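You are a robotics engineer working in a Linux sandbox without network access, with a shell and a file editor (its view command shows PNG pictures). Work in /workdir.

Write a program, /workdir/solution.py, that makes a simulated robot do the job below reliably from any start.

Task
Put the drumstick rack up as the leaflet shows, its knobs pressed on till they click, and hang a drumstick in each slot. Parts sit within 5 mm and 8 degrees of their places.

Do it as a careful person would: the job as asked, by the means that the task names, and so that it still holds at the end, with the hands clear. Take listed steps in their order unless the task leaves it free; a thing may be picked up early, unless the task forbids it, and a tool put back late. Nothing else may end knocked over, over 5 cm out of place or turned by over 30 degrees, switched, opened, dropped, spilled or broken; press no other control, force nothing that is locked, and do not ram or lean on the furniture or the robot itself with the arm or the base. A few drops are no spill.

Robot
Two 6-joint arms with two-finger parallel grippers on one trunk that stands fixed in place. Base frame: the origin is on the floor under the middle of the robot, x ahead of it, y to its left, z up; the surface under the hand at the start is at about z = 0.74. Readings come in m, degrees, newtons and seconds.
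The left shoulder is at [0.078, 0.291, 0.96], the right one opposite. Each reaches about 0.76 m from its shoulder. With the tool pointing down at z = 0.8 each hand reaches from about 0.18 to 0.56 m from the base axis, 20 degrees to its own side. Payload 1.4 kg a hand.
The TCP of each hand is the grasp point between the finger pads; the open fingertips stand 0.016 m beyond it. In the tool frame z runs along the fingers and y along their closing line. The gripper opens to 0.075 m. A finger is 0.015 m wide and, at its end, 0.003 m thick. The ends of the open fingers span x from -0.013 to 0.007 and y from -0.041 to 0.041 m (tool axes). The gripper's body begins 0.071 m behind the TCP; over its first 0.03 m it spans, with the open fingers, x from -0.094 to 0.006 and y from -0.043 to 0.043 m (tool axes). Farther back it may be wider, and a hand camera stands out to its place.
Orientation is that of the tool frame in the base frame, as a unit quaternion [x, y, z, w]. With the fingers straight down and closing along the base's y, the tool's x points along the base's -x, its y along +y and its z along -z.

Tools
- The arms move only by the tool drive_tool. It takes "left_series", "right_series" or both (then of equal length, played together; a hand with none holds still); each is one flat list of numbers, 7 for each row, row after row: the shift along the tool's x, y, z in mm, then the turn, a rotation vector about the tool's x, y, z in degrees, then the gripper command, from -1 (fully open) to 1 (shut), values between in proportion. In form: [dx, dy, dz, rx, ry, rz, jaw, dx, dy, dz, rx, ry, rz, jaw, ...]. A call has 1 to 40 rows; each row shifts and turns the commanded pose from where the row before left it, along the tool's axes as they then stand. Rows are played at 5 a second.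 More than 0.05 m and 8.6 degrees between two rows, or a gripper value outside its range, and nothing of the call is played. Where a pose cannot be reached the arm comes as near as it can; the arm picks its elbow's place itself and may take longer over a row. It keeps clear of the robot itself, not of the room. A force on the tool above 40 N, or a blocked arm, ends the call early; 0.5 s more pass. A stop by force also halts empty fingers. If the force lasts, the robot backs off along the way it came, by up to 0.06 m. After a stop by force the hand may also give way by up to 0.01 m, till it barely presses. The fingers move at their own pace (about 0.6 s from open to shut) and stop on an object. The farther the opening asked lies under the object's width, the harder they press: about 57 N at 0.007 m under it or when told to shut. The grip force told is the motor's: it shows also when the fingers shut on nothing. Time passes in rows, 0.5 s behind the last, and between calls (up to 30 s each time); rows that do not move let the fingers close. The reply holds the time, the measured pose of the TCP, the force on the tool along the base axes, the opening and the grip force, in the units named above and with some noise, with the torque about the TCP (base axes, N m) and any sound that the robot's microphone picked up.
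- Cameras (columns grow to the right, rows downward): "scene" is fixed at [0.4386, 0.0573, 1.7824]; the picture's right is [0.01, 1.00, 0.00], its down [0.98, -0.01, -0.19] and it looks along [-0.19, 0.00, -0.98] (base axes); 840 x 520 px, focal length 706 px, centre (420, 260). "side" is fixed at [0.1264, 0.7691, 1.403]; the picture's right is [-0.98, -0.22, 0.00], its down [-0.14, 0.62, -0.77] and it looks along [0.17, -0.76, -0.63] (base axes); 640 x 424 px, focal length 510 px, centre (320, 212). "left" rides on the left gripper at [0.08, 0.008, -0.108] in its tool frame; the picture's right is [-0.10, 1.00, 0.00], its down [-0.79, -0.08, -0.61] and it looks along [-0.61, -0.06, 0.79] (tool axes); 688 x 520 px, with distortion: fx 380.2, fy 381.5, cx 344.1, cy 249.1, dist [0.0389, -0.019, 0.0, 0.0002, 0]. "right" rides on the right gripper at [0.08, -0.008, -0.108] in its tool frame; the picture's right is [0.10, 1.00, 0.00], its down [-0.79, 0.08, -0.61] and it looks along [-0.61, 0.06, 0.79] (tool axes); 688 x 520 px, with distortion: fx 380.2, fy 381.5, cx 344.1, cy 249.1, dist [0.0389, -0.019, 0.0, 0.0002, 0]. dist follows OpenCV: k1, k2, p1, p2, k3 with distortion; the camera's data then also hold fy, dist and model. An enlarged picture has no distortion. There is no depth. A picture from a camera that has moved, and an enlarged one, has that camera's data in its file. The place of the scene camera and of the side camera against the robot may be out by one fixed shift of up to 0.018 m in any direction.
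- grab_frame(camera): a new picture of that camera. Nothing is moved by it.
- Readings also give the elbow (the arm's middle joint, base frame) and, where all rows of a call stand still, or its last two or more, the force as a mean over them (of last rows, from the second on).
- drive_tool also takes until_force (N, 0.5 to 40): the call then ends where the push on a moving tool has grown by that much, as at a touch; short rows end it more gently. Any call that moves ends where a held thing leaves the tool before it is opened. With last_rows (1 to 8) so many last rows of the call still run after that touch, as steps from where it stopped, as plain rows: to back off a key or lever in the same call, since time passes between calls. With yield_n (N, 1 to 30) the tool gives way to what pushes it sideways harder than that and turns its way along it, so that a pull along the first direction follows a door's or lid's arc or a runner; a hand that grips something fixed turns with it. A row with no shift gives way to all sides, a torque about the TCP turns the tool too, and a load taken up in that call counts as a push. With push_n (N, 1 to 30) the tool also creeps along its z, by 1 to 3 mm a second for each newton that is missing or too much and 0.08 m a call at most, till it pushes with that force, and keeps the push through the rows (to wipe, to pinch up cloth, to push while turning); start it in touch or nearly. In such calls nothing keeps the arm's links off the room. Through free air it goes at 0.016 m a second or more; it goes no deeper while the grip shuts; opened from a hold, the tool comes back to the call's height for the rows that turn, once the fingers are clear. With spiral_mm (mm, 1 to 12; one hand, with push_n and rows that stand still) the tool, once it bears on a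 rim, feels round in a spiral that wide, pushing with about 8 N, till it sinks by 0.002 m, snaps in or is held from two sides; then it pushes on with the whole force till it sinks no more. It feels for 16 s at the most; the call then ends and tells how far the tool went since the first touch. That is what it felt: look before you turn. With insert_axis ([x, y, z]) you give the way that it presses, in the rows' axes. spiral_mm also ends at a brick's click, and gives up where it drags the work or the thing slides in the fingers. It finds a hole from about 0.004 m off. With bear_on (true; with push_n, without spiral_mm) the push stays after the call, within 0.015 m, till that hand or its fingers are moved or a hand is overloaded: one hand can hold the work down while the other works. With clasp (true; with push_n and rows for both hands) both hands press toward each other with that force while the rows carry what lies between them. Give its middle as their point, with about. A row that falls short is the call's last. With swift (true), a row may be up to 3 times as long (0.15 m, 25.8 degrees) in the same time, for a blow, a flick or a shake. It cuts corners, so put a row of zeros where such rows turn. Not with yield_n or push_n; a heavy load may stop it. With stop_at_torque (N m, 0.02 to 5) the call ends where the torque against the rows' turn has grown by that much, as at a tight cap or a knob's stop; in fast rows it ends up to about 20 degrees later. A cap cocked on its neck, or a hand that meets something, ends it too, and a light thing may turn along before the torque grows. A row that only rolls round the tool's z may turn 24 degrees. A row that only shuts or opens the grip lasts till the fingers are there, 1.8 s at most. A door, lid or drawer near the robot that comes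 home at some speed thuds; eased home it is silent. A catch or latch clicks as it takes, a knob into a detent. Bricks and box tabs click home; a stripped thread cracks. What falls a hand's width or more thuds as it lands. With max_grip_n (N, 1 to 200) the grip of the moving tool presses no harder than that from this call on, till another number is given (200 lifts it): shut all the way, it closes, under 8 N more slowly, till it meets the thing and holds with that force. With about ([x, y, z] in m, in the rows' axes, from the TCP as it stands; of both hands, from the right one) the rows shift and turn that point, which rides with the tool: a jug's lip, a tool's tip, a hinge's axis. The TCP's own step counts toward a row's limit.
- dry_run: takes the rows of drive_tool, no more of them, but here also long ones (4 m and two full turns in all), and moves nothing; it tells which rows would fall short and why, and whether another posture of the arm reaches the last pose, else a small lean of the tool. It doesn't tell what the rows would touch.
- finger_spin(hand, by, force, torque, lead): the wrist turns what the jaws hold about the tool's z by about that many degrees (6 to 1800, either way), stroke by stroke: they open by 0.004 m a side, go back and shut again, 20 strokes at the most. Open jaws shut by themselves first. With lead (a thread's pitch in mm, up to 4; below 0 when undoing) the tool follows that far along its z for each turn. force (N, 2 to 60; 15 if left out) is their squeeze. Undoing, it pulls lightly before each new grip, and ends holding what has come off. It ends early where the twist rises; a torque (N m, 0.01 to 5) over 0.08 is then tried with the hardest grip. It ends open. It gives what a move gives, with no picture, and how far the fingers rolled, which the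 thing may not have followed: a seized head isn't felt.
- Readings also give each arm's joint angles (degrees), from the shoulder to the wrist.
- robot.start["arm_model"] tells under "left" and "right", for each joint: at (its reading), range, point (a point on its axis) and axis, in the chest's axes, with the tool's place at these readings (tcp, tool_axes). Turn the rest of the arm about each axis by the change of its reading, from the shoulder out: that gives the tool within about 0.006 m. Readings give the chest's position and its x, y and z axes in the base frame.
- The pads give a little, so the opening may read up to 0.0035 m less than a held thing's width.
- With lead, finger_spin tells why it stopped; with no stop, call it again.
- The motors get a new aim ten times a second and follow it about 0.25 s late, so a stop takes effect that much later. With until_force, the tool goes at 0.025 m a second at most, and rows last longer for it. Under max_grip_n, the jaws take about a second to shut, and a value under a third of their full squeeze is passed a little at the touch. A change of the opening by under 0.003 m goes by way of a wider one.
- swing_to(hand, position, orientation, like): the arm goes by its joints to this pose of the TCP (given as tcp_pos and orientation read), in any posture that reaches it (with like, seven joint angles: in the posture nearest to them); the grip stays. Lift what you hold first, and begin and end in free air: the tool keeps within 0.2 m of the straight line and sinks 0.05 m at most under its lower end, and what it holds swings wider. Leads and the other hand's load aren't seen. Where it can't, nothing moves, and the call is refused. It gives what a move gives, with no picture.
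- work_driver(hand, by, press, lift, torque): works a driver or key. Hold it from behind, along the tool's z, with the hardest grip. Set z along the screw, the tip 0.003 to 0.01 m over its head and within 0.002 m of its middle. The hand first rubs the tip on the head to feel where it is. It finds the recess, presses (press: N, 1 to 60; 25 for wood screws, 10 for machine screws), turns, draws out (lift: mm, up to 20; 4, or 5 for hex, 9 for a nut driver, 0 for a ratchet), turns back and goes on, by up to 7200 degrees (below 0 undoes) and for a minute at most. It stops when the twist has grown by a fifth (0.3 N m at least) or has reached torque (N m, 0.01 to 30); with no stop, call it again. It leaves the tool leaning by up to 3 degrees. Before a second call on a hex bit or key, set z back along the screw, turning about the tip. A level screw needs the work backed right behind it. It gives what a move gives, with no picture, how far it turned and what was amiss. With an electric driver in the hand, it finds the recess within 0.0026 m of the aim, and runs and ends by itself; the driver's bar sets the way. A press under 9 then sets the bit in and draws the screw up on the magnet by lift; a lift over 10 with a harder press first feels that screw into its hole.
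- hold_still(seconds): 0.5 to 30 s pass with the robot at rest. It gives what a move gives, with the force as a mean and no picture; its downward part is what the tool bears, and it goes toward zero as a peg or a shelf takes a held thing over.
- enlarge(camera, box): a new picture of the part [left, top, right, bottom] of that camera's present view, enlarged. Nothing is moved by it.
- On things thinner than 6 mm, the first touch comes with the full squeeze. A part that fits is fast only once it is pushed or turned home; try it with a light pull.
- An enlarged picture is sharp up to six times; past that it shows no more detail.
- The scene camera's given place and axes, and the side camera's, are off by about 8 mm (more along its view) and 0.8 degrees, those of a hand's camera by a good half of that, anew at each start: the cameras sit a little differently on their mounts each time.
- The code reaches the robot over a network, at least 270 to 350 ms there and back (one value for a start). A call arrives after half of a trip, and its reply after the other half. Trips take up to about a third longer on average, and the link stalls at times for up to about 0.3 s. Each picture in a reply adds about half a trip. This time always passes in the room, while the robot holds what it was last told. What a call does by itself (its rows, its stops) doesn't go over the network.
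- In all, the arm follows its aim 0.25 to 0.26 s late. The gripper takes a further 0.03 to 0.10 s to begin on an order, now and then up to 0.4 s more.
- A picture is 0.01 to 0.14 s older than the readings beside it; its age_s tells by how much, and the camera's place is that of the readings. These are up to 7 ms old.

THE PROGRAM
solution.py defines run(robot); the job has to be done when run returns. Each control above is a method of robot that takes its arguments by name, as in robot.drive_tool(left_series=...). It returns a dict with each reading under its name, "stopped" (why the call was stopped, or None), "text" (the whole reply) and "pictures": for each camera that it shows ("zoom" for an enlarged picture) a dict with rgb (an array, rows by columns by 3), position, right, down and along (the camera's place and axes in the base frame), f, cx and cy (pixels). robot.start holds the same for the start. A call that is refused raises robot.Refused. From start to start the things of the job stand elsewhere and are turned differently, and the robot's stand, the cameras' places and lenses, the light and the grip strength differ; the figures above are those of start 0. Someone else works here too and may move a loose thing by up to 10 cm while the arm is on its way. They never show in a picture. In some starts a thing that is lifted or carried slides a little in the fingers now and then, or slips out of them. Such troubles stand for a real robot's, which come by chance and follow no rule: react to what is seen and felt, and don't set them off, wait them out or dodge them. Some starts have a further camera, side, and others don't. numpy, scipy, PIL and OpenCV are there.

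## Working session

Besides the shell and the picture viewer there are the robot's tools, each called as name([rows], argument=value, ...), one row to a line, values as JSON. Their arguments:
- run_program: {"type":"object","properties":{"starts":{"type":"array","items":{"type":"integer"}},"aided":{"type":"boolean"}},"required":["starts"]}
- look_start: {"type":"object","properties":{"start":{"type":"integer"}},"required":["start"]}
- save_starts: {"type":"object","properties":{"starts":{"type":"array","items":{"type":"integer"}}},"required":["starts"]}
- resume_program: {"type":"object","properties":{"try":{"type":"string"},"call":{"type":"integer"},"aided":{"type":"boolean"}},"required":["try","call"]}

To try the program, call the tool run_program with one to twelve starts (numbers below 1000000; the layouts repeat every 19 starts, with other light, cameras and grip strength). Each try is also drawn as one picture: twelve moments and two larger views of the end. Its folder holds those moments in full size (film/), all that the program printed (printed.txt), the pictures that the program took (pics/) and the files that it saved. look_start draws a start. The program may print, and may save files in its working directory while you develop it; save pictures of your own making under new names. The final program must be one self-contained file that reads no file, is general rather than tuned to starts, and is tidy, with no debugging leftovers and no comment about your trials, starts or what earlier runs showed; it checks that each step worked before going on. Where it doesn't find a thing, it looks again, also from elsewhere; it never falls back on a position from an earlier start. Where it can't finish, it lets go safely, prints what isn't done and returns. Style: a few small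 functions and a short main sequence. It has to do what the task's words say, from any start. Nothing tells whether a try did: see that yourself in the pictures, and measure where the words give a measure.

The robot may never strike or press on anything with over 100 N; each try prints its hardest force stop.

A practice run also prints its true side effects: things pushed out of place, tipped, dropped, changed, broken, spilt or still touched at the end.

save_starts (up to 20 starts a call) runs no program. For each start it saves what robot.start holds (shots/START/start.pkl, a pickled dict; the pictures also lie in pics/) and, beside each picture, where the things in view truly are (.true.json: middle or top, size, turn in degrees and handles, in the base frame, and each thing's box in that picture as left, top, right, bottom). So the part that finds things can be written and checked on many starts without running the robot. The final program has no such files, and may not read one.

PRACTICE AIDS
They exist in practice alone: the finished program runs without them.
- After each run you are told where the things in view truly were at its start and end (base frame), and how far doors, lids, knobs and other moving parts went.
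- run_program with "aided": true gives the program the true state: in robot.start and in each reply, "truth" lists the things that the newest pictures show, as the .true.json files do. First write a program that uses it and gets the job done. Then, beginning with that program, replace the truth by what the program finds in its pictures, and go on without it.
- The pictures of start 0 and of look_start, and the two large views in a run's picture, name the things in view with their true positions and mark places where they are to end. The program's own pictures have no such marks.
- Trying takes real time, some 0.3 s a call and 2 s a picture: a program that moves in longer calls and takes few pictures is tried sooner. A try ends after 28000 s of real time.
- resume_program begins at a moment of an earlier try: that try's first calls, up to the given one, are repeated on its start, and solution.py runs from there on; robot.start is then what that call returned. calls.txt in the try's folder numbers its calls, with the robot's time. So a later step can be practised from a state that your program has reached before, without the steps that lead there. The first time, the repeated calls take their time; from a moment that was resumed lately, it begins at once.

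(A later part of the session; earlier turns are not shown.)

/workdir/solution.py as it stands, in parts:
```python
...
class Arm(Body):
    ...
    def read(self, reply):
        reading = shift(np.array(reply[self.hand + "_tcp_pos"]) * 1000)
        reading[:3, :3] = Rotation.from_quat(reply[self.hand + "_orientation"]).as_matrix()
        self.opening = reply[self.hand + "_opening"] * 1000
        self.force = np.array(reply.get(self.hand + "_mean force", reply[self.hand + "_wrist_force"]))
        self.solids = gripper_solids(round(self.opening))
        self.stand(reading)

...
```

```bash
cd /workdir && cat src/10_geom.py src/20_shapes.py src/40_arm.py src/50_cell.py
```

```text
"""Put up the drumstick rack: posts, slotted bar, knobs, then a drumstick in each slot.

The arms' readings are only roughly true, so every step is guided by the cameras: outline
models of the parts are fitted to the edges in the pictures, and each fit also refines a model
of the arms' errors. Lengths are in mm and angles in degrees; a twist is [shift, turn].
"""
import collections
import contextlib
import copy
import functools
import itertools

import cv2
import numpy as np
from scipy.spatial import cKDTree
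from scipy.spatial.transform import Rotation

X, Y, Z = np.eye(3)
inv, norm = np.linalg.inv, np.linalg.norm


# ---------------------------------------------------------------- geometry

def unit(v):
    return v / (norm(v, axis=-1, keepdims=True) + 1e-12)


def shift(v):
    pose = np.eye(4)
    pose[:3, 3] = v
    return pose


def turn(v):
    pose = np.eye(4)
    pose[:3, :3] = cv2.Rodrigues(np.radians(np.array(v, float)))[0]
    return pose


def frame(origin, z, y):
    """The pose at origin with this z axis, its y axis as near to y as can be."""
    pose, x = shift(origin), unit(np.cross(y, z))
    pose[:3, :3] = np.c_[x, np.cross(unit(z), x), unit(z)]
    return pose


def apply(pose, points):
    return np.asarray(points) @ pose[:3, :3].T + pose[:3, 3]


def nudged(pose, twist):
    """The pose shifted, and turned about its own origin, along the base axes."""
    out = turn(twist[3:]) @ pose
    out[:3, 3] = pose[:3, 3] + twist[:3]
    return out


def twist_between(start, end):
    spin = Rotation.from_matrix(end[:3, :3] @ start[:3, :3].T).as_rotvec(degrees=True)
    return np.r_[end[:3, 3] - start[:3, 3], spin]


def between(start, end, count):
    """Poses at equal steps from the start toward the end."""
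    twist = twist_between(start, end)
    return [nudged(start, twist * k / count) for k in range(count)]


def angle(a, b):
    return np.degrees(np.arccos(np.clip(unit(a) @ unit(b), -1, 1)))


def heading(v):
    return np.degrees(np.arctan2(v[1], v[0]))


def twist_slopes(axes, origin):
    """Shifts along the axes and turns about them at origin, as twists about the base's origin."""
    return np.block([[axes, np.radians(np.cross(origin, axes.T).T)], [0 * axes, axes]])


def tool_pose(position, yaw=0, pitch=0, roll=0):
    """Fingers straight down, then raised by pitch toward the heading yaw."""
    return shift(position) @ turn(Z * yaw) @ turn(Y * (180 - pitch)) @ turn(Z * roll)


# ---------------------------------------------------------------- kinematics

SIDE = {"left": -1, "right": 1}
JOINT_LOW = np.array([-148, -88, 22, -88, 15, -118])
JOINT_HIGH = np.array([173, 118, 175, 88, 165, 118])
LINK_MASSES = (0, 1.3, 1.0, 0.5, 0.4, 0.7)
LINK_CENTRES = ((0, 0, 0), (0, 0, 130), (120, 0, 55), (60, 0, 30), (0, 0, 0), (75, 0, 0))


def link_poses(hand, q):
    """Turret, upper arm, forearm, wrist, hand, flange and tool."""
    s = SIDE[hand]
    steps = [shift([60, -300 * s, 960]) @ turn(Z * s * q[0]), shift(X * 20) @ turn(Y * q[1]),
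             shift(Z * 264) @ turn(Y * (q[2] - 90)), shift([245, 0, 60]) @ turn(Y * q[3]),
             shift(X * 74) @ turn(Z * s * (90 - q[4])), turn(X * s * q[5]),
             shift([166.3, 0, -44]) @ turn(Y * 90)]
    return list(itertools.accumulate(steps, np.matmul))


def joints_for(hand, tool):
    """Joint angles for a tool pose; beyond the arm's reach they leave the joints' range."""
    s = SIDE[hand]
    wrist = apply(tool, [-44, 0, -166.3]) - [60, -300 * s, 960]
    local = turn(-Z * heading(wrist)) @ tool
    dip, swing = np.arctan2(-local[2, 2], local[0, 2]), np.arcsin(np.clip(local[1, 2], -1, 1))
    rest = turn(-Z * np.degrees(swing)) @ turn(-Y * np.degrees(dip)) @ local
    out, up = norm(wrist[:2]) - 20 - 74 * np.cos(dip), wrist[2] + 74 * np.sin(dip)
    upper, fore, crank = 264, np.hypot(245, 60), np.arctan2(60, 245)
    bend = np.arccos(np.clip((out ** 2 + up ** 2 - upper ** 2 - fore ** 2) / (2 * upper * fore), -1, 1))
    lean = np.arctan2(out, up) - np.arctan2(fore * np.sin(bend), upper + fore * np.cos(bend))
    q = [lean, bend + crank, dip - lean - bend - crank + np.pi / 2, np.pi / 2 - s * swing,
         s * np.arctan2(rest[2, 1], rest[1, 1])]
    return np.r_[s * heading(wrist), np.degrees(q)]


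def joint_room(q):
    return min((q - JOINT_LOW).min(), (JOINT_HIGH - q).min())


def joint_axes(hand, links):
    s = SIDE[hand]
    return np.array([link[:3, :3] @ axis for link, axis in zip(links, (s * Z, Y, Y, Y, -s * Z, s * X))])


def gravity_torques(hand, q):
    links = link_poses(hand, q)[:6]
    centres = np.array([apply(link, centre) for link, centre in zip(links, LINK_CENTRES)])
    levers = centres - np.array(links)[:, None, :3, 3]
    return -9.81e-3 * np.triu(np.cross(joint_axes(hand, links)[:, None], levers)[..., 2]) @ LINK_MASSES


# ---------------------------------------------------------------- shapes

class Solid:
    """A closed surface over a stack of counter-clockwise rings; slack is its outline's doubt, if it has one."""

    def __init__(self, rings, colour, slack=0.3, hides=True):
        self.a = np.array(rings, float)
        self.b = np.roll(self.a, -1, axis=1)
        self.colour, self.slack, self.hides = colour, slack, hides
        self.quads = np.stack([self.a[:-1], self.b[:-1], self.b[1:], self.a[1:]], axis=2)
        self.normals = np.cross(self.b[1:] - self.a[:-1], self.a[1:] - self.b[:-1])

    def cloud(self):
        """Points on the surface, for judging clearances; sparse on the robot's bulky parts."""
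        gap = 3.5 if self.colour else 16
        rings = np.vstack([np.linspace(a, b, int(np.abs(b - a).max() / gap) + 2) for a, b in itertools.pairwise(self.a)])
        lines = [*zip(rings.reshape(-1, 3), np.roll(rings, 1, axis=1).reshape(-1, 3))]
        if self.hides:
            lines += [(corner, cap.mean(0)) for cap in self.a[[0, -1]] for corner in cap]
        points = np.vstack([np.linspace(a, b, int(norm(b - a) / gap) + 2) for a, b in lines])
        return points[np.unique((points / gap).round(), axis=0, return_index=True)[1]]

    def facing(self, eye):
        """Which faces an eye sees: the lower cap, each band of quads, the upper cap."""
        sides = ((eye - self.a[:-1]) * self.normals).sum(-1) > 0
        return np.vstack([eye[2] < self.a[0, :, 2], sides, eye[2] > self.a[-1, :, 2]]).astype(int)

    def outline(self, eye):
        """The silhouette's segments, running counter-clockwise as the eye sees them."""
        front = self.facing(eye)
        sense = np.r_[np.diff(front, axis=0).ravel(), (np.roll(front, 1, axis=1) - front)[1:-1].ravel()]
        segments = np.stack([np.vstack([*self.a, *self.a[:-1]]), np.vstack([*self.b, *self.a[1:]])], axis=1)
        return np.concatenate([segments[sense > 0], segments[sense < 0, ::-1]])


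def refined(rows, step=14):
    """The rows of a profile with more put between, at most step apart in the first column."""
    rows = np.array(rows, float)
    parts = [np.linspace(a, b, int((b[0] - a[0]) // step) + 1, endpoint=False) for a, b in zip(rows, rows[1:])]
    return np.vstack(parts + [rows[-1:]])


def lathe(profile, colour, centre=(0, 0), sides=28, **options):
    """A turned solid from rows (z, radius) or (z, radius along x, radius along y)."""
    t = np.linspace(0, 2 * np.pi, sides, endpoint=False)
    return Solid([np.c_[centre[0] + row[1] * np.cos(t), centre[1] + row[-1] * np.sin(t), row[0] + 0 * t]
                  for row in refined(profile)], colour, **options)


def prism(corners, low, high, colour, **options):
    return Solid([[(x, y, z) for x, y in corners] for z in (low, high)], colour, **options)


def block(rows, colour=None, **options):
    """A solid from rectangular sections (z, x from, x to, y from, y to)."""
    return Solid([[(a, c, z), (b, c, z), (b, d, z), (a, d, z)] for z, a, b, c, d in refined(rows)],
                 colour, **options)


def rounded_rectangle(half_x, half_y, radius):
    corners = enumerate([(1, 1), (-1, 1), (-1, -1), (1, -1)])
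    return [(sx * (half_x - radius) + radius * np.cos(t), sy * (half_y - radius) + radius * np.sin(t))
            for k, (sx, sy) in corners for t in np.linspace(k, k + 1, 5) * np.pi / 2]


BOARD_TOP = 754
POST_Y = (150, -150)
SLOT_Y = (-106, -53, 0, 53, 106)
SOCKET_FLOOR, SOCKET_TOP = 4, 34
POST_SHOULDER, POST_LENGTH = 140, 160
BAR_THICK, KNOB_HEIGHT = 9, 20


def bar_corners():
    notch = [(-23.8, 13), (-16.7, 8.95), (9, 8.95), (9, -8.95), (-16.7, -8.95), (-23.8, -13)]
    slots = [(x, y + slot) for slot in SLOT_Y[::-1] for x, y in notch]
    return [(-23.8, -167.7), (23.8, -167.7), (23.8, 167.7), (-23.8, 167.7)] + slots


def bar_tiles():
    """The bar in small pieces, by which to tell what it hides."""
    teeth = [(-23, y + 26.5, 17) for y in (-159, *SLOT_Y)] + [(-23, y, 9) for y in (-158.5, 158.5)]
    return [block([(z, x, 23, y - half, y + half) for z in (0, BAR_THICK)], "red", slack=None)
            for x, y, half in teeth + [(9.5, y, 10) for y in SLOT_Y]]


# The board's origin is on its top, a drumstick's in its knuckle, other parts' on their underside.
SHAPES = {
    "board": [prism(rounded_rectangle(149.6, 439.4, 1), -14, -1.8, "yellow", slack=1.0, hides=False)],
    "tray": [prism(rounded_rectangle(140.2, 115.2, 14.5), 12.7, 12.8, "steel", slack=1.5, hides=False)],
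    "pan": [prism(rounded_rectangle(60, 172.2, 12), 14.9, 15, "steel", slack=1.0, hides=False)]
    + [lathe([(3.6, 11.7), (SOCKET_TOP, 11.7)], "steel", (0, y)) for y in POST_Y]
    + [lathe([(32.5, 6.2), (32.6, 6.2)], "bore", (0, y), slack=0.6, hides=False) for y in POST_Y],
    "post": [lathe([(0, 5), (1, 6), (POST_SHOULDER, 6), (POST_SHOULDER, 4), (157.5, 4), (POST_LENGTH, 2.5)],
                   "chrome")],
    "bar": [prism(bar_corners(), 0, BAR_THICK, "red", hides=False), *bar_tiles()],
    "knob": [lathe([(0, 11), (16, 11), (KNOB_HEIGHT, 7)], "black")],
    "drumstick": [lathe([(-116.7, 3.3, 4), (-115.5, 7.9, 9.5), (-112.5, 12, 14.5), (-107.5, 15, 18),
                         (-94.5, 18.4, 22.2), (-80.5, 19, 22.8), (-59, 15.8, 19), (-36, 8.8, 10.5),
                         (-24.5, 5.7, 6.8), (-18.5, 5.3, 6.3), (-8, 5.5, 6.5), (-6.5, 7.5, 7.5), (-4, 12, 12),
                         (4, 11.8, 11.8), (7.5, 9.3, 9.3), (9, 7, 7), (9.5, 5, 5)], "skin", slack=0.5)],
    "post holder": [block([(z - 3, 0, 16, -11, 11), (z + 3, 0, 16, -11, 11)], "yellow") for z in (15, 125)],
    "bar holder": [block([(-8, -31, 31, y - 4, y + 4), (6, -31, 31, y - 4, y + 4)], "yellow") for y in (-80, 80)],
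    "pedestal": [block([(795, -80, 162, y, y + 144), (857, -80, 162, y, y + 144)]) for y in range(-432, 432, 144)],
    "upper arm": [block([(-35, -36, 36, -45, 45), (300, -36, 36, -45, 45)])],
    "forearm": [block([(25, a, a + 70, -42, 42), (95, a, a + 70, -42, 42)]) for a in range(0, 280, 70)],
    "wrist": [block([(-32, -32, 40, -38, 38), (30, -32, 106, -38, 38), (92, 0, 106, -32, 32)])],
    "palm": [block([(-87, -94, 7, -43, 43), (-63, -94, 7, -43, 43)]),
             lathe([(-200, 31), (-87, 31)], None, (-44, 0), sides=10),
             block([(-124, -15, 75, -15, 15), (-114, -15, 75, -15, 15)]),
             block([(-133, 73, 103, -21, 21), (-103, 73, 103, -21, 21)])],
}
FINGER = [(-64, -93, 7.5, 2.5, 23.6), (-54.2, -93, 7.5, 2.5, 24), (-44, -66.5, 7.3, 2.5, 20.15),
          (-31, -48.5, 7.1, 2.4, 14.9), (-11.6, -30.5, 6.9, 0.9, 7.05), (15, -7, 6.5, 0, 2.6), (16, -4, 4.7, 0, 1.6)]


class Body:
    """Something placed relative to a parent: a part, a piece of the robot or a camera."""

    def __init__(self, kind, state=np.eye(4), parent=None):
        self.kind, self.state, self.parent, self.solids = kind, state, parent, SHAPES.get(kind, [])

    @property
    def pose(self):
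        return self.parent.pose @ self.state if self.parent else self.state

    def step(self, start, twist):
        self.state = nudged(start, twist)

    def slopes(self):
        return twist_slopes(self.parent.pose[:3, :3] if self.parent else np.eye(3), self.point())

    def point(self, x=0, y=0, z=0):
        return apply(self.pose, [x, y, z])

    @property
    def axis(self):
        return self.pose[:3, 2]

    def middle(self):
        return self.cloud().mean(0)

    def cloud(self):
        return apply(self.pose, np.vstack([solid.cloud for solid in self.solids]))


@functools.cache
def gripper_solids(opening):
    half = opening / 2
    return [block([(z, a, b, half + c, half + d) for z, a, b, c, d in FINGER], "black"),
            block([(z, a, b, -half - d, -half - c) for z, a, b, c, d in FINGER], "black"), *SHAPES["palm"]]


# ---------------------------------------------------------------- arms

class Setback(Exception):
    """A step did not go as planned."""


# An arm's errors: joint offsets, joint give per N m, base twist, tool twist, joint backlash.
# The joint offsets are taken to leave the fingertips where they are read in a middling pose.
ARM_DOUBT = np.r_[0.6, 0.6, 0.6, 3, 3, 3, 0, 0.08, 0.12, 0.4, 0.6, 0, 2.5, 2.5, 3, 0.4, 0.5, 0.3,
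                  0.6, 0.6, 0.6, 0.3, 0.3, 0.3, 0.06, 0.06, 0.06, 0.15, 0.15, 0.15]
ARM_USUAL = np.r_[np.zeros(6), 0, 0.05, 0.08, 0.5, 0.9, 0, 0, 0, 0, 0, -0.7, 0, np.zeros(12)]
FULL_OPENING = 75


class Arm(Body):
    """As a body an arm is its gripper; its state is the errors between readings and truth."""

    def __init__(self, hand, start):
        super().__init__("gripper", ARM_USUAL)
        self.hand, self.jaw, self.load, self.grasp, self.trail = hand, FULL_OPENING, None, None, []
        self.links = [Body(kind) for kind in ("upper arm", "forearm", "wrist")]
        middling = tool_pose([400, -300 * SIDE[hand], 850])
        bent = [link_poses(hand, q)[-1] for q in joints_for(hand, middling) + np.eye(6)]
        self.drift = np.pad((bent - middling)[:, :3, 3].T, ((0, 3), (0, 0)))
        self.read(start)
        self.told_mount = inv(self.reading) @ told_pose(start["pictures"][hand])
        self.camera, self.grip = Body(hand, self.told_mount, self), Body("grip", parent=self)

    def read(self, reply):
        reading = shift(np.array(reply[self.hand + "_tcp_pos"]) * 1000)
        reading[:3, :3] = Rotation.from_quat(reply[self.hand + "_orientation"]).as_matrix()
        self.opening = reply[self.hand + "_opening"] * 1000
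        self.force = np.array(reply.get(self.hand + "_mean force", reply[self.hand + "_wrist_force"]))
        self.solids = gripper_solids(round(self.opening))
        self.stand(reading)

    def stand(self, reading):
        self.reading, self.q = reading, joints_for(self.hand, reading)
        self.step(self.state, 0)

    def step(self, start, change):
        self.state = start + change
        shoulder = shift([60, -300 * SIDE[self.hand], 920])
        self.base = nudged(shoulder, self.state[12:18] - self.drift @ self.state[:6]) @ inv(shoulder)
        self.tip = nudged(np.eye(4), self.state[18:24])
        self.chain = self.true_links(self.q)
        for link, pose in zip(self.links, self.chain[1:]):
            link.state = pose

    @property
    def pose(self):
        return self.chain[-1]

    def joint_errors(self, q):
        return self.state[:6] + self.state[6:12] * gravity_torques(self.hand, q) + self.state[24:]

    def true_links(self, q):
        *links, tool = (self.base @ link for link in link_poses(self.hand, q + self.joint_errors(q)))
        return links + [tool @ self.tip]

    def joints(self, tool):
        """The joint readings at which the tool truly has this pose; None if out of reach."""
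        true = joints_for(self.hand, inv(self.base) @ tool @ inv(self.tip))
        if joint_room(true - self.state[:6]) < -3:
            return None
        q = true - self.joint_errors(true - self.state[:6])
        return q if joint_room(q) > 0 else None

    def looking(self, target, distance, yaw, pitch, roll=0, aside=0):
        """The tool's pose with the target in the part of the picture that the fingers leave free."""
        return tool_pose(target, yaw, pitch, roll) @ shift(distance * unit(np.r_[0.4, aside, -1]) - self.camera.state[:3, 3])

    def slopes(self):
        axes = joint_axes(self.hand, self.chain)
        joints = np.c_[np.radians(np.cross(np.array(self.chain)[:6, :3, 3], axes)), axes].T
        return np.c_[joints - self.drift, joints * gravity_torques(self.hand, self.q),
                     twist_slopes(np.eye(3), self.chain[0][:3, 3] - 40 * Z),
                     twist_slopes(self.pose[:3, :3], self.point()), joints]

    def rows(self, readings, pace):
        """Rows of drive_tool that lead through these readings; pace 1 is the fastest."""
        rows = []
        for start, end in itertools.pairwise([self.reading, *readings]):
            twist = twist_between(start, end)
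            count = int(max(norm(twist[:3]) / 45, norm(twist[3:]) / 8) / pace) + 1
            poses = between(start, end, count) + [end]
            rows += [twist_between(np.eye(4), inv(a) @ b) for a, b in itertools.pairwise(poses)]
        return rows


# ---------------------------------------------------------------- the robot and what it knows

class Cell:
    """The robot, with its estimate of its arms and of the things that it has found."""

    def __init__(self, robot):
        self.robot, self.belief, self.things, self.fixtures = robot, Belief(), [], []
        self.sounds, self.misses, self.fitted = [], [], set()
        self.left, self.right = self.arms = [Arm(hand, robot.start) for hand in SIDE]
        self.scene = Body("scene", told_pose(robot.start["pictures"]["scene"]))
        self.casts = {name: colour_cast(picture["rgb"]) for name, picture in robot.start["pictures"].items()}
        self.wide = {camera: View(robot.start["pictures"][camera.kind], camera, self.casts[camera.kind])
                     for camera in (self.scene, self.left.camera, self.right.camera)}
        self.level, self.pedestal = Body("level", shift(Z * BOARD_TOP)), Body("pedestal")
        self.belief.track(self.level, (25, 25, 8, 0, 0, 1.5))
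        self.belief.track(self.scene, (9, 9, 15, 0.5, 0.5, 0.5))
        for arm in self.arms:
            self.belief.track(arm, ARM_DOUBT)
            for scale in (1.5, 1):
                self.wide[arm.camera].shade([arm])
                align([self.wide[arm.camera]], [arm], scale * np.array([4, 4, 4, 0.2, 0.2, 0.2]), arm.camera)

    def all(self, kind):
        return [thing for thing in self.things if thing.kind == kind]

    def loose(self, kind):
        return [thing for thing in self.all(kind) if thing.parent is self.level]

    @property
    def board(self):
        return self.all("board")[0]

    @property
    def pan(self):
        return self.all("pan")[0]

    @property
    def rack(self):
        return [self.pan] + [thing for thing in self.things if thing.parent is self.pan]

    @property
    def loads(self):
        return [arm.load for arm in self.arms if arm.load]

    def other(self, arm):
        return self.right if arm is self.left else self.left

    @property
    def limbs(self):
        return [self.pedestal, *self.arms, *self.left.links, *self.right.links]

    def put(self, thing, parent, doubt, pose=None):
        """Notes that a thing now goes with that parent."""
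        pose = thing.pose if pose is None else pose
        thing.parent, thing.state = parent, inv(parent.pose) @ pose
        self.belief.track(thing, doubt)

    def lay(self, thing, share=1, pose=None):
        """Notes that a thing lies loose, with that share of the usual doubt."""
        self.put(thing, self.level, share * np.array(LYING_DOUBT[thing.kind]), pose)

    def missed(self, thing):
        """The grasps that have failed where this thing lies."""
        return [grasp for place, grasp in self.misses if norm(place - thing.middle()) < 15]

    def call(self, control, **arguments):
        try:
            return control(**arguments)
        except self.robot.Refused as refusal:
            raise Setback(refusal) from refusal

    def picture(self, camera, points=None):
        """A new view from a camera, enlarged about the points if they are given."""
        if points is None:
            picture = self.call(self.robot.grab_frame, camera=camera.kind)["pictures"][camera.kind]
        else:
            full, pixels = self.wide[camera].size, self.wide[camera].project(points)[0]
            size = full * np.clip(((np.ptp(pixels, axis=0) + 50) / full).max(), 0.2, 0.95)
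            corner = np.clip((pixels.min(0) + pixels.max(0) - size) / 2, 0, full - size)
            box = np.int32([*corner, *(corner + size)]).tolist()
            picture = self.call(self.robot.enlarge, camera=camera.kind, box=box)["pictures"]["zoom"]
        if camera.parent:
            camera.parent.stand(told_pose(picture) @ inv(camera.parent.told_mount))
        return View(picture, camera, self.casts[camera.kind])

    def study(self, *views, least=0.3, guesses=1):
        """Refines the estimate by fresh views: the large things place the cameras, then the rest follow."""
        large = [thing for thing in self.things if thing.kind in LANDMARKS and thing not in self.loads]
        shade(views, self.limbs + self.things)
        self.belief.fit(views, large, least, guesses)
        for arm in (arm for arm in self.arms if arm.load):
            self.belief.fit([view for view in views if view.camera is self.other(arm).camera], [arm], 0.45)
        shade(views, self.limbs + self.things)
        for thing in (thing for thing in self.things if thing not in large):
            self.belief.fit(views, [thing], 0.3 if thing in self.loads else 0.42)

    def drive(self, arm, rows, **options):
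        """Plays the rows; a stop that was not asked for, or the load's loss, is a setback."""
        before = arm.q
        for first in range(0, len(rows), 40):
            series = [round(float(v), 3) for row in rows[first:first + 40]
                      for v in (*row, 1 - 2 * arm.jaw / FULL_OPENING)]
            reply = self.call(self.robot.drive_tool, **{arm.hand + "_series": series}, **options)
            self.sounds += [sound for sound in ("snap", "click") if sound in str(reply.get("heard"))]
            if "pop" in str(reply.get("heard")):
                self.fitted.clear()
            if reply["stopped"]:
                break
        for each in self.arms:
            each.read(reply)
        keep = np.r_[np.ones(24), np.full(6, np.exp(-norm(arm.q - before) / 40))]
        self.belief.fade(arm, keep, ARM_DOUBT)
        arm.step(keep * arm.state, 0)
        if arm.load and (arm.opening < 3 or "left the tool" in str(reply["stopped"])):
            arm.opening = 0
            raise Setback(f"the {arm.load.kind} slipped out of the fingers")
        if reply["stopped"] and not {"until_force", "push_n"} & set(options):
            raise Setback(reply["stopped"])
        return reply


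# ---------------------------------------------------------------- moving

STILL = [np.zeros(6)]
LEVERS = np.array([8, 8, 7, 4.5, 4, 4])
SAFE_GAP = 15
BOARD = (-150, -440, -99), (150, 440, 0)
PEDESTAL = (-80, -433, 795), (162.5, 433, 857)


def box_gap(points, low, high):
    beyond = np.maximum(low - points, points - high)
    return norm(np.maximum(beyond, 0), axis=1) + np.minimum(beyond.max(1), 0)


def segment_gap(points, start, end):
    share = np.clip((points - start) @ (end - start) / norm(end - start) ** 2, 0, 1)
    return norm(points - start - share[:, None] * (end - start), axis=1)


def cloud_tree(bodies):
    return cKDTree(np.vstack([np.zeros(3)] + [body.cloud() for body in bodies]))


class Room:
    """Judges how clear an arm would be of the things, the leaflet, the table and the robot.

    With alone, the other arm is taken to be parked.
    """

    def __init__(self, cell, arm, ignore=(), alone=False):
        other = cell.other(arm)
        self.arm, self.to_board = arm, inv(cell.board.pose)
        self.things = cloud_tree(t for t in cell.things + cell.fixtures if t not in (cell.board, arm.load, *ignore))
        if alone:
            other = copy.copy(other)
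            other.links = [Body(link.kind) for link in other.links]
            other.stand(parked(other))
        self.other = cloud_tree([other, *other.links])
        self.link_clouds = [Body(link.kind).cloud() for link in arm.links[1:]]
        self.carry(arm.opening, arm.load and apply(inv(arm.pose), arm.load.cloud()))

    def carry(self, opening, load=None):
        sight = np.outer(np.linspace(0.15, 1, 12), self.arm.told_mount[:3, 3])
        clouds = [solid.cloud for solid in gripper_solids(round(opening))] + [sight]
        self.cloud = np.vstack(([] if load is None else [load]) + clouds)
        self.fine = len(self.cloud) - sum(map(len, clouds[2:]))
        return self

    def points(self, links):
        return np.vstack([*map(apply, (links[-1], links[2], links[3]), (self.cloud, *self.link_clouds))])

    def gap(self, q):
        """The least clearance; from its pedestal the robot keeps off by its readings too."""
        if q is None:
            return -np.inf
        links = self.arm.true_links(q)
        points, shoulder, elbow = self.points(links), links[0][:3, 3], links[2][:3, 3]
        hand, (x, _, z) = points[:len(self.cloud)], (local := apply(self.to_board, points)).T
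        gaps = np.min([self.things.query(points, distance_upper_bound=40)[0],
                       box_gap(local, *BOARD), z + 14,
                       0.866 * (150 - x) + 0.5 * (z + 8), 300 - x, 670 - z, 740 - np.abs(points[:, 1])], axis=0)
        by_readings = box_gap(self.points(link_poses(self.arm.hand, q)), *PEDESTAL).min()
        return min(gaps[:self.fine].min(), gaps[self.fine:].min() - 4, box_gap(points, *PEDESTAL).min() - 2,
                   max(by_readings - 7, (by_readings - 2) / 3),
                   self.other.query(points[::2], distance_upper_bound=70)[0].min() - 25,
                   segment_gap(hand, shoulder, elbow).min() - 60,
                   segment_gap(hand, shoulder, shoulder - 130 * Z).min() - 65, hand[:, 0].min() - 40)

    def gap_at(self, tool):
        return self.gap(self.arm.joints(tool))


def joint_steps(start, end, step):
    return np.linspace(start, end, int(norm((end - start) * LEVERS) / step) + 2)[1:]


def route(room, tool, attempts=600):
    """Joint postures that lead to a pose by clear ways, found by growing a tree from each end; or None."""
    start, goal = room.arm.q, room.arm.joints(tool)
    if goal is None:
        return None
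    random, margin = np.random.default_rng(len(room.arm.trail)), min(SAFE_GAP, room.gap(start) - 2, room.gap(goal) - 2)

    def clear(a, b):
        return all(room.gap(q) > min(SAFE_GAP, margin + 0.1 * norm((q - [start, goal]) * LEVERS, axis=1).min() - 1)
                   for q in random.permutation(joint_steps(a, b, 14)))

    def shortened(path):
        onward = next(k for k in range(len(path) - 1, 0, -1) if k == 1 or clear(path[0], path[k]))
        return path[:1] + (shortened(path[onward:]) if onward < len(path) - 1 else path[-1:])

    trees, via, trail = ([[start]], [[goal]]), (start + goal) / 2, room.arm.trail[-30:]
    for attempt in range(attempts):
        if room.gap(via) > margin:
            paths = [min(tree, key=lambda path: norm((path[-1] - via) * LEVERS)) for tree in trees]
            reached = [clear(path[-1], via) for path in paths]
            if all(reached):
                return shortened(paths[0] + [via] + paths[1][::-1])
            for tree, path in itertools.compress(zip(trees, paths), reached):
                tree.append(path + [via])
        via = start + random.random() * (goal - start) + random.normal([0, -12, -4, 0, 0, 0], min(5 + attempt / 4, 30))
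        via = trail.pop() if trail and attempt > 40 else np.clip(via, JOINT_LOW + 3, JOINT_HIGH - 3)
    return None


def travel(cell, arm, tool):
    """Takes the tool to a pose on a way that is clear."""
    if not (path := route(Room(cell, arm), tool)):
        raise Setback("no clear way for the arm")
    arm.trail += path
    steps = [q for a, b in itertools.pairwise(path) for q in joint_steps(a, b, 22 if arm.load else 30)]
    cell.drive(arm, arm.rows([link_poses(arm.hand, q)[-1] for q in steps], 1) + STILL)


def approach(cell, arm, tools):
    """Travels to the first of some poses, after the other arm has made room for all of them."""
    room, alone, other = Room(cell, arm), Room(cell, arm, alone=True), cell.other(arm)
    if any(room.gap_at(t) < min(2 * SAFE_GAP, alone.gap_at(t) - 3) for t in tools) or not route(room, tools[0], 150):
        travel(cell, other, parked(other))
    travel(cell, arm, tools[0])


def glide(cell, arm, tool, pace=0.3, wait=1, **options):
    """Moves the tool straight to a pose nearby."""
    q = arm.joints(tool)
    reading = arm.reading @ inv(arm.pose) @ tool if q is None else link_poses(arm.hand, q)[-1]
    return cell.drive(arm, arm.rows([reading], pace) + STILL * wait, **options)


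def settle(cell, arm, tool, within, points=((0, 0, 0),)):
    """Feels its way to a pose till these points of the tool are where they should be."""
    lag = np.zeros(3)
    for tries in range(8):
        miss = apply(tool, points) - apply(arm.pose, points)
        if norm(miss * (1, 1, 0.5), axis=1).max() < within + max(tries - 4, 0) / 2:
            return
        if tries and norm(lag := lag + miss.mean(0)) > 13:
            break
        glide(cell, arm, tool, pace=0.1, wait=2, until_force=14)
    raise Setback("something is in the hand's way")


def set_jaw(cell, arm, opening, **options):
    if opening != arm.jaw or options:
        arm.jaw = opening
        cell.drive(arm, STILL * 2, **options)


def parked(arm):
    """A pose aside, from which the hand's camera overlooks its end of the board."""
    return tool_pose([280, -430 * SIDE[arm.hand], 1030], 35 * SIDE[arm.hand], 18)
```

```bash
cd /workdir && cat src/60_find.py src/65_watch.py; cat final.sh build.sh; cat dev/drop.py
```

```text
# ---------------------------------------------------------------- the rack

# How a part goes on the rack: the height of its seat over the underside of what bears it; its way
# to the seat; the points where it enters and how well these must be known; how closely it sits.
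Fitting = collections.namedtuple("Fitting", "height way mouths tolerance doubt")
PIN_LENGTH = POST_LENGTH - POST_SHOULDER
FITTINGS = {
    "post": Fitting(SOCKET_FLOOR, np.outer((54, 39, 32.5, 24, 9), Z), [(0, 0, SOCKET_TOP - SOCKET_FLOOR)],
                    0.6, (0.3, 0.3, 0.3, 0.3, 0.3, 0)),
    "bar": Fitting(SOCKET_FLOOR + POST_SHOULDER, np.outer((50, 31, 23.5, 13, 1), Z),
                   [(0, y, PIN_LENGTH) for y in POST_Y], 0.7, (1.2, 1.2, 0.4, 0.15, 0.5, 0.4)),
    "knob": Fitting(POST_SHOULDER + BAR_THICK, np.outer((36, 20, 13.5, 4), Z), [(0, 0, PIN_LENGTH - BAR_THICK)],
                    0.6, (0.7, 0.7, 1.2, 0.5, 0.5, 0)),
    "drumstick": Fitting(BAR_THICK + 6, [(-64, 0, 12), (-44, 0, 9), (-32, 0, 9), (-12, 0, 9), (1, 0, 6)],
                         [(-10, 0, 0)], 1.0, (3, 1.5, 0.7, 1.5, 2.5, 3)),
}
SPINS = {"post": range(0, 360, 5), "bar": [0], "knob": range(0, 360, 10), "drumstick": [0, 180]}


class Seat(collections.namedtuple("Seat", "name kind y below", defaults=[None])):
    """A place on the rack for a thing of one kind, y along the pan or the thing in the seat below."""

    def base(self, cell):
        return self.below.occupant(cell) if self.below else next(iter(cell.all("pan")), None)

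    def pose(self, cell):
        return self.base(cell).pose @ shift([0, self.y, FITTINGS[self.kind].height])

    def ways(self, cell):
        way = self.pose(cell) @ [shift(place) for place in FITTINGS[self.kind].way]
        return [way @ turn(Z * spin) for spin in SPINS[self.kind]]

    def misfit(self, cell, thing, offset=0):
        """How far a thing is from the seat, at the points where it enters."""
        points = np.array(FITTINGS[self.kind].mouths) * Y
        return norm(apply(inv(self.pose(cell)) @ thing.pose, points) - points - offset, axis=1).max()

    def occupant(self, cell):
        things = cell.rack if self.base(cell) else []
        return next((t for t in things if t.kind == self.kind and self.misfit(cell, t) < 26), None)

    def done(self, cell):
        thing = self.occupant(cell)
        return thing and self.misfit(cell, thing) < 4.5 and (thing in cell.fitted or self.kind != "knob")


POSTS = [Seat(f"{side} post", "post", y) for side, y in zip(SIDE, POST_Y)]
BAR = Seat("bar", "bar", 0)
KNOBS = [Seat(f"{side} knob", "knob", 0, post) for side, post in zip(SIDE, POSTS)]
SLOTS = [Seat(f"drumstick {k} from the right", "drumstick", y, BAR) for k, y in enumerate(SLOT_Y, 1)]
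SEATS = [*POSTS, BAR, *KNOBS, *SLOTS]


# ---------------------------------------------------------------- finding things

COUNTS = {"board": 1, "pan": 1, "tray": 1, "bar": 1, "post": 2, "knob": 2, "drumstick": 5}
LANDMARKS = ("board", "bar", "pan", "tray")
# For each kind: the ways it can rest on the board, each with the headings to try.
RESTS = {
    "board": [(np.eye(4), range(-21, 22, 3))],
    "pan": [(np.eye(4), range(-40, 41, 4))],
    "tray": [(np.eye(4), range(-40, 41, 5))],
    "bar": [(shift(Z * 6), range(0, 360, 4))],
    "post": [(frame(Z * 12, X, Y) @ shift(-Z * 80), range(0, 360, 5))],
    "knob": [(np.eye(4), [0]), (frame(Z * 11, X, Y) @ shift(-Z * 10), range(0, 360, 20)),
             (frame(Z * KNOB_HEIGHT, -Z, Y), [0])],
    "drumstick": [(frame(Z * 21, X - 0.07 * Z, Y) @ shift(Z * 54), range(0, 360, 8))],
}
LYING_DOUBT = {**dict.fromkeys(LANDMARKS, (8, 8, 0.2, 0.03, 0.03, 3)), "bar": (6, 6, 6, 2, 4, 3),
               "post": (6, 6, 7, 3, 3, 3), "knob": (5, 5, 1.5, 0.5, 0.5, 10), "drumstick": (6, 6, 4, 4, 4, 5)}
ASTRAY_DOUBT = {"post": (1, 1, 10, 1, 1, 0), "bar": (6, 6, 10, 3, 3, 2), "knob": (10, 10, 6, 2, 2, 0),
                "drumstick": (10, 4, 3, 4, 6, 15)}
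GRIP_DOUBT = {**dict.fromkeys(FITTINGS, (2, 0.4, 2, 1, 5, 1)), "knob": (1.5, 0.3, 1.5, 0.5, 0.8, 0.5)}
POST_FLIP = frame(Z * POST_LENGTH, -Z, Y)
# Where a hand looks, to its side of the board's middle; from how far; its yaw, pitch and roll.
VIEWPOINTS = ((200, 430, 5, 12, 0), (60, 330, 45, 35, 10), (220, 300, -35, 3, 0), (100, 270, 10, 25, 45))


def leeway(cell, thing):
    """What moves when a thing strays from where it is thought to be, and about how far."""
    if thing in cell.loads:
        return thing.parent, 2.5 * np.array(GRIP_DOUBT[thing.kind])
    if thing.parent is cell.level:
        return thing, np.minimum(LYING_DOUBT[thing.kind], (8, 8, 2.5, 1.5, 1.5, 10))
    return thing, 2.5 * np.array(FITTINGS[thing.kind].doubt)


def follow(cell, thing, views):
    """Notes it if the views show a thing clearly better some way off; a held one may have swung far."""
    bodies, (mover, doubt) = cell.rack if thing is cell.pan else [thing], leeway(cell, thing)
    shade(views, cell.limbs + [other for other in cell.things if other is not thing])
    before, near = mover.state, align(views, bodies, 0 * doubt, mover)
    for swing in (0, 25, -25, 50, -50, 75, -75) if thing in cell.loads and near < 0.4 else [0]:
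        mover.state = before @ turn(Y * swing)
        if align(views, bodies, doubt, mover) > max(near + 0.12, 0.5):
            log("strayed YES", thing.kind, round(near, 2), twist_between(before, mover.state))
            cell.belief.track(mover, doubt / 2)
            cell.belief.fit(views, bodies)
            return
    mover.state = before


def expect(cell, *things):
    if cell.belief.match(*things, benefit=1) < 0.36:
        raise Setback(f"the {things[0].kind} is not where it should be")


def confirm(cell, thing, *views):
    """Studies the views; it is a setback if they show that the thing is not about where it was."""
    cell.study(*views)
    follow(cell, thing, views)
    expect(cell, thing)


def lookalikes(cell, kind):
    """The known edges, seen from above, that could be taken for a thing of this kind."""
    return cKDTree(cloud_tree(cell.things * (kind == "post")).data[:, :2])


def candidates(cell, views, kind, margin):
    """Likely poses of a loose thing, up to margin beside the board, each with a handicap."""
    corners = np.array([(0, -800), (760, 800)]) if kind == "board" or not cell.all("board") else cell.board.cloud()[:, :2]
    area = corners.min(0) - margin, corners.max(0) + margin
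    for rank, (rest, yaws) in enumerate(RESTS[kind]):
        spots = spot(views, kind, shift(Z * cell.level.point()) @ rest, yaws, area, lookalikes(cell, kind))[:COUNTS[kind] + 3]
        for pose, score in spots:
            yield pose, 0.15 * (rank > 0) + (spots[0][1] - score) * (kind in LANDMARKS)
            if kind == "post":
                yield pose @ POST_FLIP, 0


def oddity(cell, views, thing):
    """What speaks against a small thing lying there: its colour, its height or its place."""
    if thing.kind in LANDMARKS:
        return 0
    (inside, outside), cloud = colouring(views, thing), apply(inv(cell.board.pose), thing.cloud())
    beside = box_gap(cloud * (1, 1, 0), *BOARD).mean() > 0
    mistaken = np.mean(lookalikes(cell, thing.kind).query(thing.cloud()[:, :2])[0] < 8)
    return 0.1 * beside + 0.5 * mistaken + 0.25 * (ramp(inside - outside, 0.4, 0.15) + ramp(inside, 0.6, 0.35)
                                                   + ramp(abs(cloud[:, 2].min() - 5 + 14 * beside), 10, 20))


def sightings(cell, views, kind, margin):
    """Things of a kind that the views may show, loose or on the rack: their score, body and seat."""
    for pose, handicap in candidates(cell, views, kind, margin):
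        thing = Body(kind, pose)
        yield align(views, [thing], LYING_DOUBT[kind]) - handicap - oddity(cell, views, thing), thing, None
    for seat in (seat for seat in SEATS if seat.kind == kind and seat.base(cell)):
        for doubt, handicap in ((2.5 * np.array(FITTINGS[kind].doubt), 0.05), (ASTRAY_DOUBT[kind], 0.15)):
            thing = Body(kind, seat.pose(cell))
            yield align(views, [thing], doubt) - handicap, thing, seat


def standing(cell, views, thing):
    """The score of a known thing; it has a head start, most of all on the rack."""
    match = align(views, [Body(thing.kind, thing.pose)], leeway(cell, thing)[1] / 10, benefit=0.6)
    return match + (0.15 - oddity(cell, views, thing) if thing.parent is cell.level else 0.25)


def overlap(thing, other):
    return (norm(thing.middle() - other.middle()) < 21
            or np.mean(cloud_tree([other]).query(thing.cloud())[0] < 5) > 0.3)


def search_kind(cell, views, kind, margin):
    """Decides anew where the things of a kind are; the wider the margin, the less it takes."""
    known = [thing for thing in cell.all(kind) if thing not in cell.loads]
    cell.things = [thing for thing in cell.things if thing not in known]
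    shade(views, cell.things)
    found = [(standing(cell, views, thing), thing, None) for thing in known] + [*sightings(cell, views, kind, margin)]
    log(kind, [(round(float(m), 2), *t.point().round().astype(int).tolist(), "K" * (t in known) + "S" * bool(s)) for m, t, s in sorted(found, key=lambda entry: -entry[0])][:2*COUNTS[kind]+3])
    for score, thing, seat in sorted(found, key=lambda entry: 0.1 * len(cell.missed(entry[1])) - entry[0]):
        apart = not any(overlap(thing, other) for other in cell.all(kind))
        if score > 0.55 - margin / 1500 and apart and len(cell.all(kind)) < COUNTS[kind]:
            cell.things.append(thing)
            if seat:
                cell.put(thing, cell.pan, FITTINGS[kind].doubt)
            elif thing not in known:
                cell.lay(thing, 1 if kind in LANDMARKS else 0.5)
    if kind in ("board", "pan") and not cell.all(kind):
        cell.things += known
    for thing in (thing for thing in cell.things if thing.parent in known):
        thing.parent = cell.pan


def search(cell, views, kinds, margin=10):
    """Looks for the things of these kinds in frozen views, up to margin beside the board."""
    for view in views:
        view.shade(cell.things)
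        align([view], [t for t in cell.things if t not in cell.loads], (4, 4, 4, 0.5, 0.5, 0.5), view.camera)
    for kind in (kind for kind in kinds if kind != "post" or not BAR.done(cell)):
        search_kind(cell, views, kind, margin)


def overview(cell, number):
    """Frozen views of the board from one of the pairs of viewpoints, by the hands that are free."""
    aside, distance, yaw, pitch, roll = VIEWPOINTS[number]
    views = []
    for arm in (arm for arm in cell.arms if not arm.load):
        s = SIDE[arm.hand]
        room = Room(cell, arm).carry(FULL_OPENING)
        tools = (arm.looking(cell.board.point(x, -s * aside), distance, s * yaw, pitch, s * roll) for x in range(0, 90, 15))
        for tool in itertools.islice((tool for tool in tools if room.gap_at(tool) > 2 * SAFE_GAP), 1):
            arm.jaw = FULL_OPENING
            travel(cell, arm, tool)
            views += snapshots(cell, arm.camera)
    return views


def snapshots(cell, *cameras):
    """Studies a wide view from each camera; returns those, frozen, whose camera's place is known."""
    views = [cell.picture(camera) for camera in cameras]
    for view in views:
        cell.study(view, least=0.5, guesses=12)
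    return [view.frozen(cell.limbs) for view in views
            if any(np.trace(cell.belief.between(view.camera, thing, thing.point())) < 200 for thing in cell.things)]


def first_look(cell, attempt):
    """Finds the large things, each attempt from other places, and returns the views."""
    cell.drive(cell.left, STILL)
    for arm in cell.arms:
        glide(cell, arm, nudged(parked(arm), attempt * np.r_[20, 0, 25, 0, 0, -12 * SIDE[arm.hand]]), pace=0.7)
    views = [cell.picture(cell.scene).frozen(cell.limbs)]
    cell.things += [Body("board", pose) for pose, _ in candidates(cell, views, "board", 0)][:1]
    for kind in ("bar", "pan"):
        search_kind(cell, views, kind, 50 + 80 * attempt)
    cell.things = cell.all("bar") + cell.all("pan")
    views = snapshots(cell, *cell.wide)
    search(cell, views[1:] or views, LANDMARKS, 10 + 80 * attempt)
    if not (cell.all("board") and cell.all("pan")):
        raise Setback("the pan on its board is not to be seen")
    return views


def all_found(cell):
    return len(cell.things) == sum(COUNTS.values())


def survey(cell, views):
    """Finds the small things, and learns the arms' errors by looking in several postures."""
    for number in range(len(VIEWPOINTS)):
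        with contextlib.suppress(Setback):
            views += overview(cell, number)
        if not all_found(cell):
            search(cell, views, COUNTS)
    cell.fixtures = [Body(thing.kind + " holder", thing.pose) for thing in cell.all("post") + cell.all("bar")]


def take_stock(robot):
    """The cell with the things in it found; with none if the pan is nowhere to be seen."""
    for attempt in range(3):
        with contextlib.suppress(Setback):
            cell = Cell(robot)
            survey(cell, first_look(cell, attempt))
            return cell
    return Cell(robot)


def look_again(cell):
    """Finds all things anew, from more places and farther around while any is missing."""
    for arm in sorted(cell.arms, key=lambda arm: bool(arm.load)):
        travel(cell, arm, parked(arm))
    views = snapshots(cell, cell.scene)
    for number in range(len(VIEWPOINTS)):
        views += overview(cell, number)
        search(cell, views, COUNTS, margin=10 + 70 * number)
        if all_found(cell):
            break




# ---------------------------------------------------------------- looking closely

def watch(cell, arm, target, cost, sweep=(0,)):
    """Takes a hand's camera to a clear view of the target, if it can, by the line of sight that costs least.

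    It keeps out of the way of the other arm, which is going to shift by the offsets in sweep.
    """
    room, other = Room(cell, arm).carry(FULL_OPENING), cell.other(arm)
    room.other = cKDTree(np.vstack([room.other.data + offset for offset in sweep]))
    screens = cloud_tree(body for body in [other, *other.links, cell.pedestal, *cell.things]
                         if norm(body.cloud() - target, axis=1).min() > 22)
    options = []
    for view in itertools.product((200, 260, 340, 430), range(-135, 136, 15), range(5, 70, 15), [0], (-0.5, 0, 0.5)):
        tool = arm.looking(target, *view)
        if (q := arm.joints(tool)) is not None and joint_room(q) > 3:
            sight = apply(tool, arm.camera.state[:3, 3]) - target
            options.append((cost(sight) + norm((q - arm.q) * LEVERS) / 8000, q, tool, sight))
    usable = (tool for _, q, tool, sight in sorted(options, key=lambda option: option[0])
              if (screens.query(np.linspace(target, target + sight, 50))[0] > np.linspace(4, 25, 50)).all()
              and room.gap(q) > 18)
    for tool in itertools.islice(usable, 0, 60, 3):
        if route(room, tool, 150):
            arm.jaw = FULL_OPENING
            log("watch", arm.hand, "from", apply(tool, arm.camera.state[:3, 3]) - target)
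            travel(cell, arm, tool)
            return True
    return False


def around(points, margin):
    return (np.reshape(points, (-1, 1, 3)) + margin * np.r_[np.eye(3), -np.eye(3)]).reshape(-1, 3)


def doubt_after(doubt, weights, sight):
    """What is left of a doubt about a point after a look along this line of sight."""
    left = inv(inv(doubt) + (np.eye(3) - np.outer(unit(sight), unit(sight))) * (1000 / norm(sight)) ** 2)
    return np.sqrt(np.diag(left) @ weights / weights.max())


def sight_in(cell, arm, seat, tolerances, sweep):
    """Has the other hand look from several sides till the held thing's place over its seat is known that well."""
    helper, weights = cell.other(arm), 1 / np.square(tolerances)
    for _ in range(3):
        doubts = [(point, cell.belief.between(arm.load, seat.base(cell), point))
                  for point in apply(seat.pose(cell), FITTINGS[seat.kind].mouths)]
        point, doubt = max(doubts, key=lambda entry: np.diag(entry[1]) @ weights)
        log("doubt", seat.kind, np.sqrt(np.diag(doubt)))
        cost = functools.partial(doubt_after, doubt, weights)
        if np.diag(doubt) @ weights < 1 or not watch(cell, helper, point, cost, sweep):
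            break
        views = [*map(cell.picture, (arm.camera, helper.camera)), cell.picture(helper.camera, around(point + 10 * Z, 40))]
        confirm(cell, arm.load, *views)
        follow(cell, cell.pan, views)
        expect(cell, *cell.rack)


def from_above(cell, thing):
    """A close view of a thing by the scene camera, once the arms have got out of its way."""
    for arm in cell.arms:
        if segment_gap(cloud_tree([arm, *arm.links]).data, thing.middle(), cell.scene.point()).min() < 120:
            travel(cell, arm, parked(arm))
    view = cell.picture(cell.scene, around(thing.cloud(), 20))
    cell.study(view)
    return view


def from_aside(cell, thing):
    """A close view of a thing by the nearer hand, from low down and across its length."""
    arm, slant = cell.left if thing.middle()[1] > 0 else cell.right, 72 if thing.kind == "knob" else 50
    watch(cell, arm, thing.middle() - 7 * Z,
          lambda sight: abs(angle(sight, Z) - slant) / 40 + norm(sight) / 1000 + abs(unit(sight) @ thing.axis) / 3)
    cell.study(cell.picture(arm.camera))
    return cell.picture(arm.camera, around(thing.cloud(), 20))


def lies(thing):
    """The poses that a loose thing could have where it is."""
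    yield thing.pose
    if thing.kind == "post":
        yield thing.pose @ POST_FLIP
    for rest, yaws in RESTS["knob"] * (thing.kind == "knob"):
        yield from (shift(thing.middle() - 10 * Z) @ turn(Z * yaw) @ rest for yaw in yaws)


def examine(cell, thing):
    """Looks closely at a loose thing, from above and from the side, to see just how it lies."""
    screens, trials = cell.limbs + [other for other in cell.things if other is not thing], []
    top, side = from_above(cell, thing).frozen(screens), from_aside(cell, thing)
    for pose in lies(thing):
        views, body, belief = [top.frozen([]), side.frozen(screens)], Body(thing.kind, pose), Belief()
        belief.track(body, LYING_DOUBT[thing.kind])
        belief.track(views[0].camera, (1.5, 1.5, 0, 0, 0, 0))
        belief.fit(views, [body])
        trials.append((belief.match(body) - 0.06 * (angle(body.axis, thing.axis) > 45), body))
    _, best = max(trials, key=lambda trial: trial[0])
    log("lies", thing.kind, [(round(float(m), 2), round(angle(b.axis, Z)), round(heading(b.axis))) for m, b in trials[:2] + sorted(trials[2:], key=lambda t: -t[0])[:3]], best.point() - thing.point())
    if norm(best.point() - thing.point()) > 2.5:
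        cell.lay(thing, 0.2, best.pose)
    confirm(cell, thing, side)


#!/bin/bash
# final build: no log lines, no recorder
cd /workdir; python - <<'PY'
import glob,re
s='\n\n\n'.join(open(f).read().strip('\n') for f in sorted(glob.glob('src/*.py')))+'\n'
s=re.sub(r'(?m)^ *log\(.*\n','',s)
open('solution.py','w').write(s)
print(len(s.splitlines()),'lines; longest',max(map(len,s.splitlines())),'; over 120:',sum(len(l)>120 for l in s.splitlines()))
PY
python -m py_compile solution.py; python -m pyflakes solution.py 2>/dev/null; grep -nE "\blog\(|DEV|open\(|pickle" solution.py
#!/bin/bash
# usage: build.sh [extra files]  (dev build with recorder)
cd /workdir; cat src/*.py "$@" dev/rec.py > solution.py; python -m py_compile solution.py && wc -l solution.py

_drive=Cell.drive;_pick=pick;_D={}
def pick(cell,arm,thing,grasp):
    if not _D:
        _D['rng']=r=np.random.default_rng(int(abs(cell.robot.start['left_tcp_pos'][0])*1e6+cell.robot.start['pictures']['scene']['f']*100))
        _D['kinds']=list(r.choice(['post','bar','knob','drumstick'],2,replace=False,p=[.3,.2,.3,.2]));_D['n']=None
        _D['skip']={k:int(r.integers(COUNTS[k])) for k in _D['kinds']};log('DROPPLAN',_D['skip'])
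    _D['n']=None
    if thing.kind in _D['skip']:
        _D['skip'][thing.kind]-=1
        if _D['skip'][thing.kind]==-1: _D['n']=int(_D['rng'].integers(4,30))+(16 if grasp.hang else 0)
    _pick(cell,arm,thing,grasp)
def _dr(c,arm,rows,**o):
    moving=sum(bool(r.any()) for r in rows)
    if arm.load and _D.get('n') and moving:
        if moving<_D['n']: _D['n']-=moving
        else:
            n,_D['n']=_D['n'],None;_drive(c,arm,rows[:n],**o);log('DROPPED',arm.load.kind,arm.load.middle(),arm.load.axis);print('drop test',arm.load.kind)
            c.robot.drive_tool(**{arm.hand+'_series':[v for j in (1-2*min(arm.opening+12,75)/75,)*3+(1,)*3 for v in (0,0,0,0,0,0,j)]});rows=STILL;o={}
    return _drive(c,arm,rows,**o)
Cell.drive=_dr
```

```bash
cd /workdir && ./final.sh && wc -l solution.py && grep -n "log(" solution.py | head; python -c "import ast;ast.parse(open('solution.py').read())"; rm -rf tmp/src_020; cp -r src tmp/src_020; grep -n "open(\|pickle\|import os\|truth" solution.py | head
```

```text
1784 lines; longest 130 ; over 120: 12
645:    """As a body an arm is its gripper; its state is the errors between readings and truth."""
```

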